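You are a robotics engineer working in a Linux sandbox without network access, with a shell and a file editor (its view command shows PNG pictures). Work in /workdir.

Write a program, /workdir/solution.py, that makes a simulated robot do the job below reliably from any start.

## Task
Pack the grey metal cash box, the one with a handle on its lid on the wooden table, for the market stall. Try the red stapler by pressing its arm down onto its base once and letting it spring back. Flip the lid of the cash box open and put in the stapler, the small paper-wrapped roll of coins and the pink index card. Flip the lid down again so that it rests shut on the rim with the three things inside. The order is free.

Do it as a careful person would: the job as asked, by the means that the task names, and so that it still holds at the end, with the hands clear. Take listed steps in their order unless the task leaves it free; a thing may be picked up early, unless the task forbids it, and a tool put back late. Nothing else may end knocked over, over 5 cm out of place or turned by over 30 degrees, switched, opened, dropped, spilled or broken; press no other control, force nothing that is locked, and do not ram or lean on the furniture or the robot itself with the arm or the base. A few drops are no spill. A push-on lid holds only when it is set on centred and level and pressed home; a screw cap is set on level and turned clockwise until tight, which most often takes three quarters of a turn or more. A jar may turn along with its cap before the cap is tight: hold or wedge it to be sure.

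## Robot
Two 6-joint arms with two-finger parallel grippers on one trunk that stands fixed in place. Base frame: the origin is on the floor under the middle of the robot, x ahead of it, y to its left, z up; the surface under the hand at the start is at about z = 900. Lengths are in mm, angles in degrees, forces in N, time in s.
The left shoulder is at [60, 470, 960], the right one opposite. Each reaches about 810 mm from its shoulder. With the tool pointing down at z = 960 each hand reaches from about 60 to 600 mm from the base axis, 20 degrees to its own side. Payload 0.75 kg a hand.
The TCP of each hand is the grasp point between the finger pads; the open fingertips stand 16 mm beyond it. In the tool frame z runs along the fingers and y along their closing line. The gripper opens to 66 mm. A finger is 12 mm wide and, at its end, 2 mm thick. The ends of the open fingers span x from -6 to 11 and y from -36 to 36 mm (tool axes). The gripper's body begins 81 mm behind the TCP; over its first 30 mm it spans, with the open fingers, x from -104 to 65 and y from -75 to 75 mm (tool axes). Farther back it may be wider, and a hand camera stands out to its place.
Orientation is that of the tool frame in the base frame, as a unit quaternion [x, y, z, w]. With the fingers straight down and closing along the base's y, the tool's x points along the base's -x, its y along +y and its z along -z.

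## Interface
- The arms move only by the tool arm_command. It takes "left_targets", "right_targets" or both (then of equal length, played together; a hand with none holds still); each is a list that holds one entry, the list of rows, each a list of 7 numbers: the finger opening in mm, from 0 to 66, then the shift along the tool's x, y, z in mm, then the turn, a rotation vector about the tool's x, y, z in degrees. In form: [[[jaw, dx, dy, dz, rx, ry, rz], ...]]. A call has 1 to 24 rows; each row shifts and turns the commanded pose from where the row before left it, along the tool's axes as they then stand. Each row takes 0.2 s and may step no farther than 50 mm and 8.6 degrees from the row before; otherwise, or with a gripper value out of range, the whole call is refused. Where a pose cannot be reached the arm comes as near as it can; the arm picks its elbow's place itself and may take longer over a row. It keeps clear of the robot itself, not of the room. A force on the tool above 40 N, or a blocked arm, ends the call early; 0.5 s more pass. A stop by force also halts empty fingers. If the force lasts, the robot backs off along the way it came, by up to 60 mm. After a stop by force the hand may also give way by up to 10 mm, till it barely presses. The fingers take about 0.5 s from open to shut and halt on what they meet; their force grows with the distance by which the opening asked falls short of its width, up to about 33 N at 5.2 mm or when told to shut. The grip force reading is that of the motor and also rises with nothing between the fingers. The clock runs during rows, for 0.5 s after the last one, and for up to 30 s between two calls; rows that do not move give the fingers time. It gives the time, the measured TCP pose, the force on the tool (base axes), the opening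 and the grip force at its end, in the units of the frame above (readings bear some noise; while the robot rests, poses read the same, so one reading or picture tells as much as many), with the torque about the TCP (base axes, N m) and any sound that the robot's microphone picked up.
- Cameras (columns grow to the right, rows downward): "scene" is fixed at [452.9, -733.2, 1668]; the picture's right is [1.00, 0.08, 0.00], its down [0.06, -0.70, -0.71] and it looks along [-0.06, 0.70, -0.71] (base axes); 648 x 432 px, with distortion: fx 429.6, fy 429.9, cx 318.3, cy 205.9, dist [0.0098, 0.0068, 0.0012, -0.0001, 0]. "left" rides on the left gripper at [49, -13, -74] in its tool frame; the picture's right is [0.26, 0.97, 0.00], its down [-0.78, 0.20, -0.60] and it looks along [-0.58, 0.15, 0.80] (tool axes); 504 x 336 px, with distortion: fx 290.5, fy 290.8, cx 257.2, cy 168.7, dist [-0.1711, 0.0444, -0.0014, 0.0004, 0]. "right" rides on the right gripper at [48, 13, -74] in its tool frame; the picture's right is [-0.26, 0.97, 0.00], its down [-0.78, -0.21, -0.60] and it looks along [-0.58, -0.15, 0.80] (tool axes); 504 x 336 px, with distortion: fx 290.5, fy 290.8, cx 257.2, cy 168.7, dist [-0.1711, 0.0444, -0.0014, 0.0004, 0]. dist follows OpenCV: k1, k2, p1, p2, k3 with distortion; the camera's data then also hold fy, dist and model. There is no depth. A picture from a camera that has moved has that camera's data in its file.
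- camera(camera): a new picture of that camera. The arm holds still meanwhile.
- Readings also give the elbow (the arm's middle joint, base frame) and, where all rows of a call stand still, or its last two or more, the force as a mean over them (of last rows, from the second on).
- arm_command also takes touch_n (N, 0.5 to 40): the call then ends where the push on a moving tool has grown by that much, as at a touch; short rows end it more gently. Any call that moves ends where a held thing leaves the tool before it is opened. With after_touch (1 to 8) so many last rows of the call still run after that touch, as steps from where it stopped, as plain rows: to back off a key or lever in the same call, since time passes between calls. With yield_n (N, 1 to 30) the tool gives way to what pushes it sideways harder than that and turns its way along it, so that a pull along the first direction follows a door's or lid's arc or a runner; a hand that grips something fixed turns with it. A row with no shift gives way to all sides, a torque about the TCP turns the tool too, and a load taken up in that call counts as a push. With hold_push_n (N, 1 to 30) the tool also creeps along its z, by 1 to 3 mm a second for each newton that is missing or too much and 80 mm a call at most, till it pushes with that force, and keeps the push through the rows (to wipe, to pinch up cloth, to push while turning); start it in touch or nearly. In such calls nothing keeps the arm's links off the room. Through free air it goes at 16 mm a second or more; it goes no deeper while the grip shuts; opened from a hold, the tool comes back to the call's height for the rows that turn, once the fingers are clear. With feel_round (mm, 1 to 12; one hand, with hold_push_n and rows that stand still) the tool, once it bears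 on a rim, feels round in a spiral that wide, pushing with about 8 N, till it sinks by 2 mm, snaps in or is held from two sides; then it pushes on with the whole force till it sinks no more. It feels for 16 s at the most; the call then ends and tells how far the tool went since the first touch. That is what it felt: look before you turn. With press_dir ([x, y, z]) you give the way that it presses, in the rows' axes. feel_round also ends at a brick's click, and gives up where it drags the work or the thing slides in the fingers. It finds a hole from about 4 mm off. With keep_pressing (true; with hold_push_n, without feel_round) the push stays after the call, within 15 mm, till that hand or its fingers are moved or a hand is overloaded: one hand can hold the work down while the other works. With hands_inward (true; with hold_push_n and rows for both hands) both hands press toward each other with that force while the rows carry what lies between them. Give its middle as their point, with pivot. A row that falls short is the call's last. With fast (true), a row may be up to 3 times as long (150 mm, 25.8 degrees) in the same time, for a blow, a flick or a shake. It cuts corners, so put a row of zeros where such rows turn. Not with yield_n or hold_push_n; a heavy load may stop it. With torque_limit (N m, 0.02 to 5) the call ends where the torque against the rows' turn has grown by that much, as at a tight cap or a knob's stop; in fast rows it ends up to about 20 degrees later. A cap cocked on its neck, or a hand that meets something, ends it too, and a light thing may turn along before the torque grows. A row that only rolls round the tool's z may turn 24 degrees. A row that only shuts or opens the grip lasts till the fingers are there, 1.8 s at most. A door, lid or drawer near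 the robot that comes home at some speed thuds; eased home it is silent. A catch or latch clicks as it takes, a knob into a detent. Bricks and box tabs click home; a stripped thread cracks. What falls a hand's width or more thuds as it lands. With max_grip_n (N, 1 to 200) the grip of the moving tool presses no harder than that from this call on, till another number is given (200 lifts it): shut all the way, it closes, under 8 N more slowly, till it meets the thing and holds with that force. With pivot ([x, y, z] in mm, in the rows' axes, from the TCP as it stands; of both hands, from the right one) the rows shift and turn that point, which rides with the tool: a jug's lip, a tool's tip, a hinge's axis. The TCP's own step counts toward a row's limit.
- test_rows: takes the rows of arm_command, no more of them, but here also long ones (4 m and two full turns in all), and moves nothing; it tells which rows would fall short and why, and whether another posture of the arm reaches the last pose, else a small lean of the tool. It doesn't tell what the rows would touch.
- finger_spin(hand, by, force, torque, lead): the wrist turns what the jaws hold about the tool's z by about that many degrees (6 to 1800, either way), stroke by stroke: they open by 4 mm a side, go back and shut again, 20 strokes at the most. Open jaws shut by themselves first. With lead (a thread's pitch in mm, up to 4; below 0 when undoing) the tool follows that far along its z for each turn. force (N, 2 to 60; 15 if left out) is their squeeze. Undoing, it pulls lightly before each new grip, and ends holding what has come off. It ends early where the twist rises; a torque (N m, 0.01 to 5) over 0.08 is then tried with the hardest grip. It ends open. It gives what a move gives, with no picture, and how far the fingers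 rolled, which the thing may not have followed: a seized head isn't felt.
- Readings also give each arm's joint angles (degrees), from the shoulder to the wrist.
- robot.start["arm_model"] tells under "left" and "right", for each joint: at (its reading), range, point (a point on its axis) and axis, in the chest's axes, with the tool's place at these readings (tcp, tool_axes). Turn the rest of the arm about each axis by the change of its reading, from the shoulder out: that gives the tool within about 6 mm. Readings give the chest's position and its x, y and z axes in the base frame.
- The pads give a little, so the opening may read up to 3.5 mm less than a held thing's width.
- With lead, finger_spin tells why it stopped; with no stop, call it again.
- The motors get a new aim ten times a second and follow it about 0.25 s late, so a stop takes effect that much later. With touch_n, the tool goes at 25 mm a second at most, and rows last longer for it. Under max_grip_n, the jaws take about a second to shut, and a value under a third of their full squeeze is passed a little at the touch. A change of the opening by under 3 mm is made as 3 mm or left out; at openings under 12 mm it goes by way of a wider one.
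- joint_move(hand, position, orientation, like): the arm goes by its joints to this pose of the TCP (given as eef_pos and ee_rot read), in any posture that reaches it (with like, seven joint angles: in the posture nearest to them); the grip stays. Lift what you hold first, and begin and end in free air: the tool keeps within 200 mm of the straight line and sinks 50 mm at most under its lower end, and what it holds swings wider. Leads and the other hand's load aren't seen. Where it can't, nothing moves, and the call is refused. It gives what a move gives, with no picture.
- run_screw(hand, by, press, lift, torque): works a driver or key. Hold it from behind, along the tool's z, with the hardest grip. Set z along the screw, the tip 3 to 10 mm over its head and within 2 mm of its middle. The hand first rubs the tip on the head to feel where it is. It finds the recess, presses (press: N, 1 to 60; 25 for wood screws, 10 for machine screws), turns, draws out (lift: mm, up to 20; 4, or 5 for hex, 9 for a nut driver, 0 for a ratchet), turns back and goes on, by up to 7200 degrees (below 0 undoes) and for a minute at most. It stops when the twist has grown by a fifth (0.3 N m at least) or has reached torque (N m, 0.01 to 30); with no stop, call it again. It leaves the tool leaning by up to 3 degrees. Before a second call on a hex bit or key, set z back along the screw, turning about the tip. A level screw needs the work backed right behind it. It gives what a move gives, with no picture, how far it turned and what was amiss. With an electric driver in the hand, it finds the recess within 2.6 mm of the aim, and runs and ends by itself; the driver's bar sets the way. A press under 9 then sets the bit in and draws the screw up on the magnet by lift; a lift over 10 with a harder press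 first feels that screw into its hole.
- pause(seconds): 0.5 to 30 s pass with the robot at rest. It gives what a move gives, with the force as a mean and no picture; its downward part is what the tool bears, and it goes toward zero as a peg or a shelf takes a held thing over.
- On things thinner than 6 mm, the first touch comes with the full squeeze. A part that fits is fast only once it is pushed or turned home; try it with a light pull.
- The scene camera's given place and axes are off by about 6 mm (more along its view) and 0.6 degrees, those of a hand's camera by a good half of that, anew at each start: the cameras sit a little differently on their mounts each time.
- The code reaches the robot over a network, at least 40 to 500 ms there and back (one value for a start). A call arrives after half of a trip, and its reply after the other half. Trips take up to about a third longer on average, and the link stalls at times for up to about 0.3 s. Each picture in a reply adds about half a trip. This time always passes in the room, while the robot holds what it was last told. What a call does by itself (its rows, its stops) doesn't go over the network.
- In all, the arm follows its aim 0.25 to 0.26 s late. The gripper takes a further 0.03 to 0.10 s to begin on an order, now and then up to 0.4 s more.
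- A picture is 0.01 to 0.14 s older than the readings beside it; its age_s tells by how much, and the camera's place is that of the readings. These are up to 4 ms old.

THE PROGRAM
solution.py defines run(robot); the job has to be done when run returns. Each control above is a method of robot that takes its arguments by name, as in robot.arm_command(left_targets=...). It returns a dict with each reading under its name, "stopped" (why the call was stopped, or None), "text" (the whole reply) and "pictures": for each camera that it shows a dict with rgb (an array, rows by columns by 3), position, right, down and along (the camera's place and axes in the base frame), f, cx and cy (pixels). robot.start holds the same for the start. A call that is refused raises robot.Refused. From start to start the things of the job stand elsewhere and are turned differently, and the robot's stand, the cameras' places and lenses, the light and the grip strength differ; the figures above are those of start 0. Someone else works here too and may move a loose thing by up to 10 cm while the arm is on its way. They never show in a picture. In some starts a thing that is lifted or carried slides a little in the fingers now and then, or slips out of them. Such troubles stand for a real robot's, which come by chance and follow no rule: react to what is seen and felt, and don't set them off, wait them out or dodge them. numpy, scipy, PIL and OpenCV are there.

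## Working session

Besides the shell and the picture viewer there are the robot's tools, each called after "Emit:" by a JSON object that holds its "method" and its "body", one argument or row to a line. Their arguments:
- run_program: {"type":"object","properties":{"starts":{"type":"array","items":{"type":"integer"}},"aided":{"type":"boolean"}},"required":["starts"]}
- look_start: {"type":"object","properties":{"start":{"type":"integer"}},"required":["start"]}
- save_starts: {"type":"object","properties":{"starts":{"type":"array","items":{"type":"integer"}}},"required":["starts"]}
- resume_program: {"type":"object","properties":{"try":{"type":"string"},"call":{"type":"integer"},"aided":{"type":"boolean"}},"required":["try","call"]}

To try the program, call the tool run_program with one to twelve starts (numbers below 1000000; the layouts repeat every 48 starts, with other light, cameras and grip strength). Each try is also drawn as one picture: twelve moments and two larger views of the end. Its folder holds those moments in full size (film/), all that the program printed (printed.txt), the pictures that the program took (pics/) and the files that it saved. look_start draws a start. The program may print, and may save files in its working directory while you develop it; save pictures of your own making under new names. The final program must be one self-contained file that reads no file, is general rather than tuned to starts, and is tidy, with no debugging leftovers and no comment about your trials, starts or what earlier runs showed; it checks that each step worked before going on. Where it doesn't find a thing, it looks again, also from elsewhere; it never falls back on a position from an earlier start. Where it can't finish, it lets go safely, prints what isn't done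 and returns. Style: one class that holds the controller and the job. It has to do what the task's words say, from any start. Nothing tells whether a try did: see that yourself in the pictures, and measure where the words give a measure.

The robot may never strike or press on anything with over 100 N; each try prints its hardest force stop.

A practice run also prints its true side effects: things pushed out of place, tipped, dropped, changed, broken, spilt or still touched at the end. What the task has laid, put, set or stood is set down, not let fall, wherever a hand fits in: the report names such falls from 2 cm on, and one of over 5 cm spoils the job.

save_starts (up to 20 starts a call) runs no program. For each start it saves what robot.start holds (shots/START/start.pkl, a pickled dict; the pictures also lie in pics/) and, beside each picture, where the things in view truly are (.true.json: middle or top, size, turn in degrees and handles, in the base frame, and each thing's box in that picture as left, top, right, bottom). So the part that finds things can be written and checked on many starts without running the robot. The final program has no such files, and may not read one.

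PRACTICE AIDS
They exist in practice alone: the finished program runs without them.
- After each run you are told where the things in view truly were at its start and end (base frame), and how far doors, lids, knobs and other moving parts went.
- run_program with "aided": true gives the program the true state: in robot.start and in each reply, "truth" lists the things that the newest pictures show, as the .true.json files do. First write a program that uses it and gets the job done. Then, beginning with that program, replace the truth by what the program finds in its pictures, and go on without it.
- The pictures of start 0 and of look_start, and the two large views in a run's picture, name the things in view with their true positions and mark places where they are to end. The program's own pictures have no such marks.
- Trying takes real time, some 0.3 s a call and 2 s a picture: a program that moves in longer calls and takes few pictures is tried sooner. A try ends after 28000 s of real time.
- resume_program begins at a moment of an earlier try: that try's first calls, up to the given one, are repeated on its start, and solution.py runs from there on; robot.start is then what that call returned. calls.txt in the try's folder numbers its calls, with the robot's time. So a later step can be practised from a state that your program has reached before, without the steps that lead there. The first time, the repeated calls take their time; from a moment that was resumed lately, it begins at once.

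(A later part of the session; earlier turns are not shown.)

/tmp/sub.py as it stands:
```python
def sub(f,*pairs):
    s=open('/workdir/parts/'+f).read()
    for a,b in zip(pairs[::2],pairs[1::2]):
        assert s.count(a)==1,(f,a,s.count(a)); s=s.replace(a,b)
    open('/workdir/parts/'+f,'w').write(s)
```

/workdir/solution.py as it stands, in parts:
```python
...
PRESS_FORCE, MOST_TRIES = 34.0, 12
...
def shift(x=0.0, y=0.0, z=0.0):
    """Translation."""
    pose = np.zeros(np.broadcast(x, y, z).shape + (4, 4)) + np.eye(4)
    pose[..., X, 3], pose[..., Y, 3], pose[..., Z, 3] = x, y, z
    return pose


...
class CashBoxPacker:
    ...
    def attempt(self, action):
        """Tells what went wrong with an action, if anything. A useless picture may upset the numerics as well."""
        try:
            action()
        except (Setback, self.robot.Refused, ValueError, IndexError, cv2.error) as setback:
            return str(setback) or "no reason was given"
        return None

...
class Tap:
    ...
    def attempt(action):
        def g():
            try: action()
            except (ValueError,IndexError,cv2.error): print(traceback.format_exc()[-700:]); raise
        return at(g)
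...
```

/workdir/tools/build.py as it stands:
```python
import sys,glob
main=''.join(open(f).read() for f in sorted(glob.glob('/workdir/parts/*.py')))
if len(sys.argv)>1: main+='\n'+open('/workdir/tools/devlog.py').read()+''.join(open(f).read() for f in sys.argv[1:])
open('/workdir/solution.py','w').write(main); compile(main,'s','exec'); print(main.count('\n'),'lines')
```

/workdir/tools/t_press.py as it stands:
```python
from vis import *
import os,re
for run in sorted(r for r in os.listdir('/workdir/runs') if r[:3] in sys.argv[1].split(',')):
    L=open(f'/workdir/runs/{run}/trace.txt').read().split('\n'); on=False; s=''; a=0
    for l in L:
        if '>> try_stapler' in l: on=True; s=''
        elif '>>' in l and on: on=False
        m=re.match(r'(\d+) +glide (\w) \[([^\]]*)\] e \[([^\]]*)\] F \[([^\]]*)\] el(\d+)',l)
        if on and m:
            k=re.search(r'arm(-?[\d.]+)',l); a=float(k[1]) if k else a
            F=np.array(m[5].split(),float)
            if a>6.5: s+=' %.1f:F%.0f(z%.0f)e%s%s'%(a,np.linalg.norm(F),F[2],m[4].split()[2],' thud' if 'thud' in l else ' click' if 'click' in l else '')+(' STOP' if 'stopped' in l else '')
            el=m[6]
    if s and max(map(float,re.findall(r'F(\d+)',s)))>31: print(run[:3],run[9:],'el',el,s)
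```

```bash
cd /workdir; ls; ls parts; cp -r parts parts_v9 2>/dev/null; python3 tools/build.py; wc solution.py; head -60 solution.py
```

```text
__pycache__
exp
parts
parts_v7
parts_v8
pics
runs
shots
solution.py
solution_043.py
solution_048.py
src
start0
tools
view
a_base.py
b_class.py
c_shapes.py
d_kin.py
e_vision.py
f_motion.py
g_room.py
h_look.py
i_things.py
j_card.py
k_lid.py
l_job.py
2043 lines
  2043  13178 112461 solution.py
"""Pack the cash box: try the stapler, open the lid, put the three things in and shut it.

Lengths are in mm and angles in degrees. Poses are 4 x 4 matrices, and the geometry
helpers take whole stacks of them, so that many candidate motions are rated at once.
"""
from collections import Counter
from contextlib import contextmanager
from functools import partial
from itertools import islice, product
from types import SimpleNamespace

import cv2
import numpy as np
from scipy.ndimage import maximum_filter
from scipy.spatial.transform import Rotation

X, Y, Z = 0, 1, 2
TABLE, BOARD = 900.0, 19.0

# The arm, as six joints: waist, shoulder, elbow, forearm roll, wrist pitch, tool roll.
UPPER_ARM, FOREARM, HAND, CRANK = 305.9, 300.0, 199.7, 11.31
JOINT_LOW = np.array([-110.0, -65, 47, -166, 16, -162])
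JOINT_HIGH = np.array([110.0, 63, 162, 166, 118, 162])
JOINT_EASE = np.array([14, 14, 21, 14, 14, 14])
JOINT_RESERVE = np.array([10, 5, 10, 6, 6, 8])
JOINT_ENDS = np.array([[-174, -103, 15, -174, 1, -174], [174, 69.3, 177, 174, 125.3, 174]])
JOINT_STEP = 36.0
DEAD_BAND = np.array([0.12, 0.15, 0.2, 0.35, 0.35, 0.6])
FRICTION = np.array([0.15, 0.1, 0.1, 0.2, 0.25, 0.2])
LOAD_FRICTION = np.array([0, 0.1, 0.07, 0, 0, 0])
SAG = np.array([0, 0.14, 0.1, 0, 0, 0])
TIP = 16.0
OPEN = 66.0
FINGER = np.array([(x, y, z) for xs, y, z in (((-2.2, 7.8), 0, 16), ((-2.2, 7.8), 1.7, 16),
                                              ((-10.3, 12.1), 2.1, -8), ((-11, 12.8), 11.6, -8)) for x in xs])

# The things. The box's y points to its front, the stapler's x to its nose.
BOX, STAPLER, COINS, CARD, STAMP, PRESS = "cash box", "stapler", "coin roll", "index card", "stamp", "badge press"
PACKED = (CARD, COINS, STAPLER)
BOX_FLOOR = 4.0
HINGE_Y, HINGE_Z, LID_OPEN = -86.0, 54.0, 105.0
LID_BLOCKS = [((0, 0, 78), (120, 79, 4)), ((0, 82, 65), (124, 2, 11)), ((0, -82, 65), (124, 2, 11)),
              ((123, 0, 65), (2, 83, 11)), ((-123, 0, 65), (2, 83, 11)), ((0, 0, 85), (47, 5, 5))]
LID_TOP = 81.5

# The motions: jaw openings, widths of what is held, and the bounds of the values that are planned.
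LIFT, BACK_OFF, AMPLE, CARD_INSIDE, CIRCLE, RECOIL = 70.0, 55.0, 15.0, 15.0, 17.0, 22.0
PRESS_FORCE, MOST_TRIES = 34.0, 12
GRIPS = {
    STAPLER: SimpleNamespace(taking=56, leaving=44, widths=(27, 40), bounds=[(-10, 10), (-42, 42), (0, 0), (0, 1)]),
    COINS: SimpleNamespace(taking=37, leaving=33, widths=(19, 29), bounds=[(-10, 10), (-38, 38), (-24, 24), (0, 1)]),
    CARD: SimpleNamespace(taking=56, leaving=13, widths=(0, 5)),
}
PINCH = [(6, 40), (-65, 65), (-70, 70), (12, 24), (0, 1), (0, 45)]
LAYING = [(-50, 50), (-32, 32), (-200, 200), (26, 45)]
FLICK = [(-42, 42), (15, 22), (-55, 55), (5, 35), (0, 1)]
PULL = [(-90, 90), (-50, 50), (31, 38), (-50, 50), (-12, 30), (0, 1)]
FLICK_MARKS = [(0, 211, 6), (0, 186, -32), (0, 167, -32), (0, 163, 125), (0, 150, 41),
               (35, 158, -3), (55, 158, -3), (75, 158, -3), (96, 158, -3)]
PULL_ANGLES = np.array([LID_OPEN, LID_OPEN, 88, 70])
```

```bash
cd /workdir; grep -n "def try_stapler" -A75 solution.py; cd tools; python3 t_press.py 052 | tail -40
```

```text
1335:    def try_stapler(self):
1336-        """Press the stapler's arm down step by step, till it is low and goes no further, and let it spring back."""
1337-        if not self.things[STAPLER].found:
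1338-            self.rediscover(STAPLER)
1339-        plans = self.plan_press()
1340-        if not plans:
1341-            self.set_aside(STAPLER)
1342-        plan = self.best(plans or self.plan_press(), "the stapler cannot be pressed")
1343-        arm = plan.arm
1344-        over, on, down = self.prepare(arm, STAPLER, partial(self.press_poses, *plan.values))
1345-        self.set_jaw(arm, 14)
1346-        self.glide(arm, on, 10)
1347-        self.settle(arm)
1348-        self.check_in_place(arm, STAPLER)
1349-        depth, left, stopped, self.heard = 2, np.inf, None, ""
1350-        while depth < 62 and left > -8 and not (self.pressed or stopped):
1351-            stiffness = (arm.force + 0.1) / max((self.tool(arm) - on)[Z, 3] + depth, 8)
1352-            step = np.clip((PRESS_FORCE - arm.force) / stiffness, 2, 6)
1353-            depth += step
1354-            stopped = self.attempt(partial(self.glide, arm, shift(z=-depth) @ on, free=False))
1355-            left, before = min(left, (self.tool(arm) - down)[Z, 3]), left
1356-            self.pressed = "thud" in self.heard or -8 < left < 8 and (before - left < step / 8 or bool(stopped))
1357-        if self.pressed and not stopped and arm.force < 30:
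1358-            self.attempt(partial(self.glide, arm, shift(z=-depth - 3) @ on, free=False))
1359-        self.glide(arm, over, 10, False)
1360-        if not self.pressed:
1361-            self.rediscover(STAPLER)
1362-            raise Setback("the stapler's arm did not go down onto its base")
1363-
1364-    @staticmethod
1365-    def grasp(name, along, pitch, roll, flip):
1366-        """The tool's pose in the frame of the stapler or the coin roll."""
1367-        balance, height, depth = (-7, 42, 21) if name == STAPLER else (0, 12.5, 11 - abs(roll) / 6)
1368-        return shift(balance + along, 0, height) @ downward(pitch, roll, flip) @ tips(-depth)
1369-
1370-    @staticmethod
1371-    def awkwardness(along, pitch, roll, _):
1372-        return (along / 20) ** 2 + (pitch / 55) ** 2 + (roll / 35) ** 2
1373-
1374-    def handling_slacks(self, arm, name, pose, grasp, blocks, taking):
1375-        """Slacks of taking a thing up from a pose, or of setting it down there."""
1376-        tool = pose @ grasp
1377-        poses = stacked(shift(z=LIFT) @ tool, shift(z=LIFT / 2) @ tool, tool, tool @ shift(z=-25),
1378-                        tool @ shift(z=-BACK_OFF))
1379-        jaw = GRIPS[name].taking if taking else GRIPS[name].leaving
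1380-        slacks = self.slacks(arm, poses, jaw, blocks, touch=dict.fromkeys(("table", "floor", CARD), 22))
1381-        return slacks if taking else slacks + [self.thing_slack(name, stacked(pose, shift(z=LIFT) @ pose), blocks)]
1382-
1383-    def in_box(self, x, y, yaw):
1384-        return self.pose_of(BOX) @ shift(x, y, BOX_FLOOR) @ turn(Z, yaw)
1385-
1386-    def later_blocks(self, name):
1387-        """What a thing will be taken among, with the lid open. Opening it may push the box back a little."""
1388-        blocks, recoil = self.blocks(LID_OPEN, [name]), shift(*-RECOIL * self.pose_of(BOX)[:3, Y])
1389-        return blocks + [(block, recoil @ pose, half) for block, pose, half in blocks
1390-                         if block in (BOX, "lid") and not self.lid]
1391-
1392-    def plan_packing(self, name, take=True, reserved=()):
1393-        """Plans to take the stapler or the coin roll and to put it into the open box, if possible off some balls."""
1394-        blocks, later = self.blocks(LID_OPEN, [name]), self.later_blocks(name)
1395-
1396-        def recipe(arm, x, y, yaw, *values):
1397-            spot, grasp = self.in_box(x, y, yaw), self.grasp(name, *values)
1398-            slacks = self.handling_slacks(arm, name, spot, grasp, blocks, False)
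1399-            if take:
1400-                slacks += self.handling_slacks(arm, name, self.pose_of(name), grasp, later, True)
1401-            return slacks, self.awkwardness(*values) + np.maximum(8 - self.room_among(name, spot, reserved), 0) / 6
1402-
1403-        return self.plans(recipe, [(-95, 95), (-55, 55), (-200, 200)] + GRIPS[name].bounds)
1404-
1405-    def plan_taking(self, name, *without):
1406-        blocks = self.blocks(self.lid, [name, *without])
1407-
1408-        def recipe(arm, *values):
1409-            return self.handling_slacks(arm, name, self.pose_of(name), self.grasp(name, *values), blocks, True), 0
1410-
052 116 el 96  7.1:F26(z25)e10 7.8:F28(z27)e12 8.4:F31(z28)e13 8.9:F33(z30)e14 thud
052 124 el 65  7.4:F24(z23)e10 8.1:F24(z24)e13 9.0:F28(z28)e16 thud 9.0:F32(z32)e19
052 126 el 57  7.2:F23(z23)e16 8.6:F24(z24)e19 9.0:F26(z25)e24 9.0:F34(z34)e30
052 129 el 65  7.1:F22(z22)e12 8.7:F26(z26)e15 9.0:F28(z28)e19 9.0:F33(z33)e23
052 130 el 63  7.1:F21(z21)e13 8.1:F24(z24)e17 9.0:F30(z30)e21 thud 9.0:F32(z32)e24
```

```bash
cd /workdir; ls runs | tail -20
```

```text
049_start7
049_start9
050_start108
050_start111
050_start114
050_start116
050_start119
051_start119
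052_start116
052_start121
052_start122
052_start123
052_start124
052_start126
052_start127
052_start128
052_start129
052_start130
052_start131
052_start132
```

```bash
cd /workdir/tools; grep -l "def try_stapler" ../parts/*.py; python3 - <<'E'
from sub import sub
sub('i_things.py', """        if self.pressed and not stopped and arm.force < 30:
            self.attempt(partial(self.glide, arm, shift(z=-depth - 3) @ on, free=False))
""", """        if self.pressed and not stopped and arm.force < PRESS_FORCE:
            depth += min(step, 3)
            self.attempt(partial(self.glide, arm, shift(z=-depth) @ on, free=False))
""")
E
cd ..; python3 tools/build.py; rm -rf parts_v9; cp -r parts parts_v9; cp solution.py solution_053.py; python3 -m pyflakes solution.py 2>&1 | head; awk 'length>120' solution.py | wc -l; grep -n "open(\|pickle\|truth\|imwrite\|faulthandler\|devlog" solution.py | head; grep -n "#" solution.py; grep -n "^class \|^def run" solution.py; tail -130 solution.py
```

```text
../parts/i_things.py
2044 lines
python3.13: No module named pyflakes
0
20:# The arm, as six joints: waist, shoulder, elbow, forearm roll, wrist pitch, tool roll.
37:# The things. The box's y points to its front, the stapler's x to its nose.
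46:# The motions: jaw openings, widths of what is held, and the bounds of the values that are planned.
229:    # ---------------------------------------------------------------- shapes
308:    # ------------------------------------------------------------ kinematics
363:    # ---------------------------------------------------------------- seeing
364:    # One Gaussian estimate holds the places of the things together with the errors of the
365:    # joints and of the cameras' mounts. Every picture refines it by the things' outlines.
713:    # ---------------------------------------------------------------- moving
714:    # Goals are true joint angles. The commands add the joints' estimated errors, their
715:    # friction and sag, and a bias that is learned from where the arm comes to rest.
882:    # -------------------------------------------------------------- planning
883:    # A recipe turns a batch of trial values into slacks and a dislike. A slack under 0
884:    # rules a trial out, unless nothing else is left; from 1 on it is comfortable.
1025:    # --------------------------------------------------------------- looking
1320:    # ------------------------------------------------------ stapler and coins
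1581:    # ------------------------------------------------------------------- card
1582:    # The card is slid part way over the table's edge, pinched there by its faces, and laid
1583:    # into the box with its far edge first.
1704:    # ------------------------------------------------------------ box and lid
1705:    # The lid's catch may hold more than the box weighs, so the lid is flicked up by its lip,
1706:    # against the box's inertia. A box whose lip is out of reach is turned for the time being.
1950:    # -------------------------------------------------------------------- job
194:class Setback(Exception):
198:class CashBoxPacker:
2043:def run(robot):
        self.glide(arm, poses[2:4], 12, False)
        arm.jaw = OPEN
        self.glide(arm, poses[4], 5, False)
        self.glide(arm, poses[5:-3], 14)
        self.glide(arm, poses[-3], 6)
        self.glide(arm, poses[-2], 7, False)
        self.glide(arm, poses[-1], free=False)
        self.latched = "click" in self.heard
        self.inspect(arm)
        if self.lid:
            raise Setback("the lid is still open")

    def press_home(self):
        """Press the lid down where its catch was not heard to take."""
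        def poses(*values):
            x, *leaning = columns(*values)
            return self.pose_of(BOX) @ shift(x, 50, [LID_TOP + 30, LID_TOP]) @ aimed(*leaning) @ tips()

        def recipe(arm, x, azimuth, tilt, roll):
            slacks = self.slacks(arm, poses(x, azimuth, tilt, roll), 0, self.blocks(0), touch={"lid": 30})
            return slacks, (tilt / 45) ** 2

        plan = self.best(self.plans(recipe, [(-90, 90), (-180, 180), (0, 55), (-200, 200)]), "the lid is out of reach")
        over, on = self.prepare(plan.arm, BOX, partial(poses, *plan.values))
        self.set_jaw(plan.arm, 0)
        self.sink(plan.arm, on, 26, 14)
        self.latched = (self.tool(plan.arm) - on)[Z, 3] < 6
        self.glide(plan.arm, over, free=False)
        if not self.latched:
            raise Setback("the lid does not rest on the rim")

    def box_is_home(self):
        x, y, yaw = self.place_of(BOX) - self.box_home
        return np.hypot(x, y) < 30 and abs(wrapped(yaw)) < 16

    # -------------------------------------------------------------------- job

    def steps_left(self):
        """What is still to do, in order: a description and the method that does it."""
        steps = [] if self.pressed else [("try the stapler", self.try_stapler)]
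        packing = [(f"put the {name} in", partial(self.pack, name)) for name in PACKED if name not in self.packed]
        if not self.lid and self.worth_trying(packing):
            steps.append(("open the lid", self.open_lid))
        steps += packing
        if self.lid:
            steps.append(("shut the lid", self.shut_lid))
        elif not self.latched:
            steps.append(("press the lid home", self.press_home))
        if not self.box_is_home():
            steps.append(("put the cash box back in its place", partial(self.slide_box, self.box_home)))
        return steps

    def worth_trying(self, steps):
        return [step for step in steps if self.tries[step[0]] < MOST_TRIES]

    def pack(self, name):
        if not self.lid:
            raise Setback("the lid is shut")
        if not self.things[name].found:
            self.rediscover(name)
        if not self.lies_in_box(name):
            self.pack_card() if name == CARD else self.pack_thing(name)
        if not self.observe(self.inspect(), name):
            self.rediscover(name)
        if not self.lies_in_box(name):
            raise Setback(f"the {name} does not lie in the box")
        self.packed[name] = shift(z=BOX_FLOOR) @ inverse(self.pose_of(BOX)) @ self.pose_of(name)
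        self.things[name].found = False

    def lies_in_box(self, name):
        middle = (inverse(self.pose_of(BOX)) @ self.pose_of(name))[:2, 3]
        return (abs(middle) < [112, 71]).all()

    def put_back(self, arm):
        self.put(arm, self.plan_laying_back(arm) if arm.load == CARD else arm.taken)

    def lower_load(self, arm):
        tool = self.tool(arm)
        self.sink(arm, shift(z=(arm.taken - tool)[Z, 3]) @ tool, 8)

    def recover(self):
        """Get the hands empty and clear after a setback, and see where their loads are and how the box stands."""
        looks = [partial(self.find, arm, arm.load) for arm in self.arms.values() if arm.load]
        for arm in self.arms.values():
            arm.bias[:] = 0
            for unload in (self.put_back, self.lower_load):
                if arm.load and self.holds(arm):
                    self.attempt(partial(unload, arm))
            if arm.load:
                self.let_go(arm)
            if abs(arm.read - arm.home).max() > 8:
                self.set_jaw(arm, max(arm.jaw, min(arm.width + 16, OPEN)))
                self.back_off(arm)
        if self.things[BOX].found and self.edge:
            for look in (*looks, self.inspect):
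                self.attempt(look)

    def attempt(self, action):
        """Tells what went wrong with an action, if anything. A useless picture may upset the numerics as well."""
        try:
            action()
        except (Setback, self.robot.Refused, ValueError, IndexError, cv2.error) as setback:
            return str(setback) or "no reason was given"
        return None

    def park(self):
        for arm in self.arms.values():
            self.travel(arm, arm.home)

    def work(self):
        for arm in self.arms.values():
            self.anchor(arm)
        if all(self.attempt(self.survey) for _ in range(3)):
            self.attempt(self.park)
            print("Nothing is done: the cash box or the table's edge was not found.")
            return
        while steps := self.worth_trying(self.steps_left()):
            description, action = steps[0]
            self.tries[description] += 1
            if reason := self.attempt(action):
                print(f"Could not yet {description}: {reason}.")
                self.attempt(self.recover)
        if self.attempt(self.park):
            self.attempt(self.recover)
        for description, _ in self.steps_left():
            print(f"Not done: {description}.")


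def run(robot):
    CashBoxPacker(robot).work()
```

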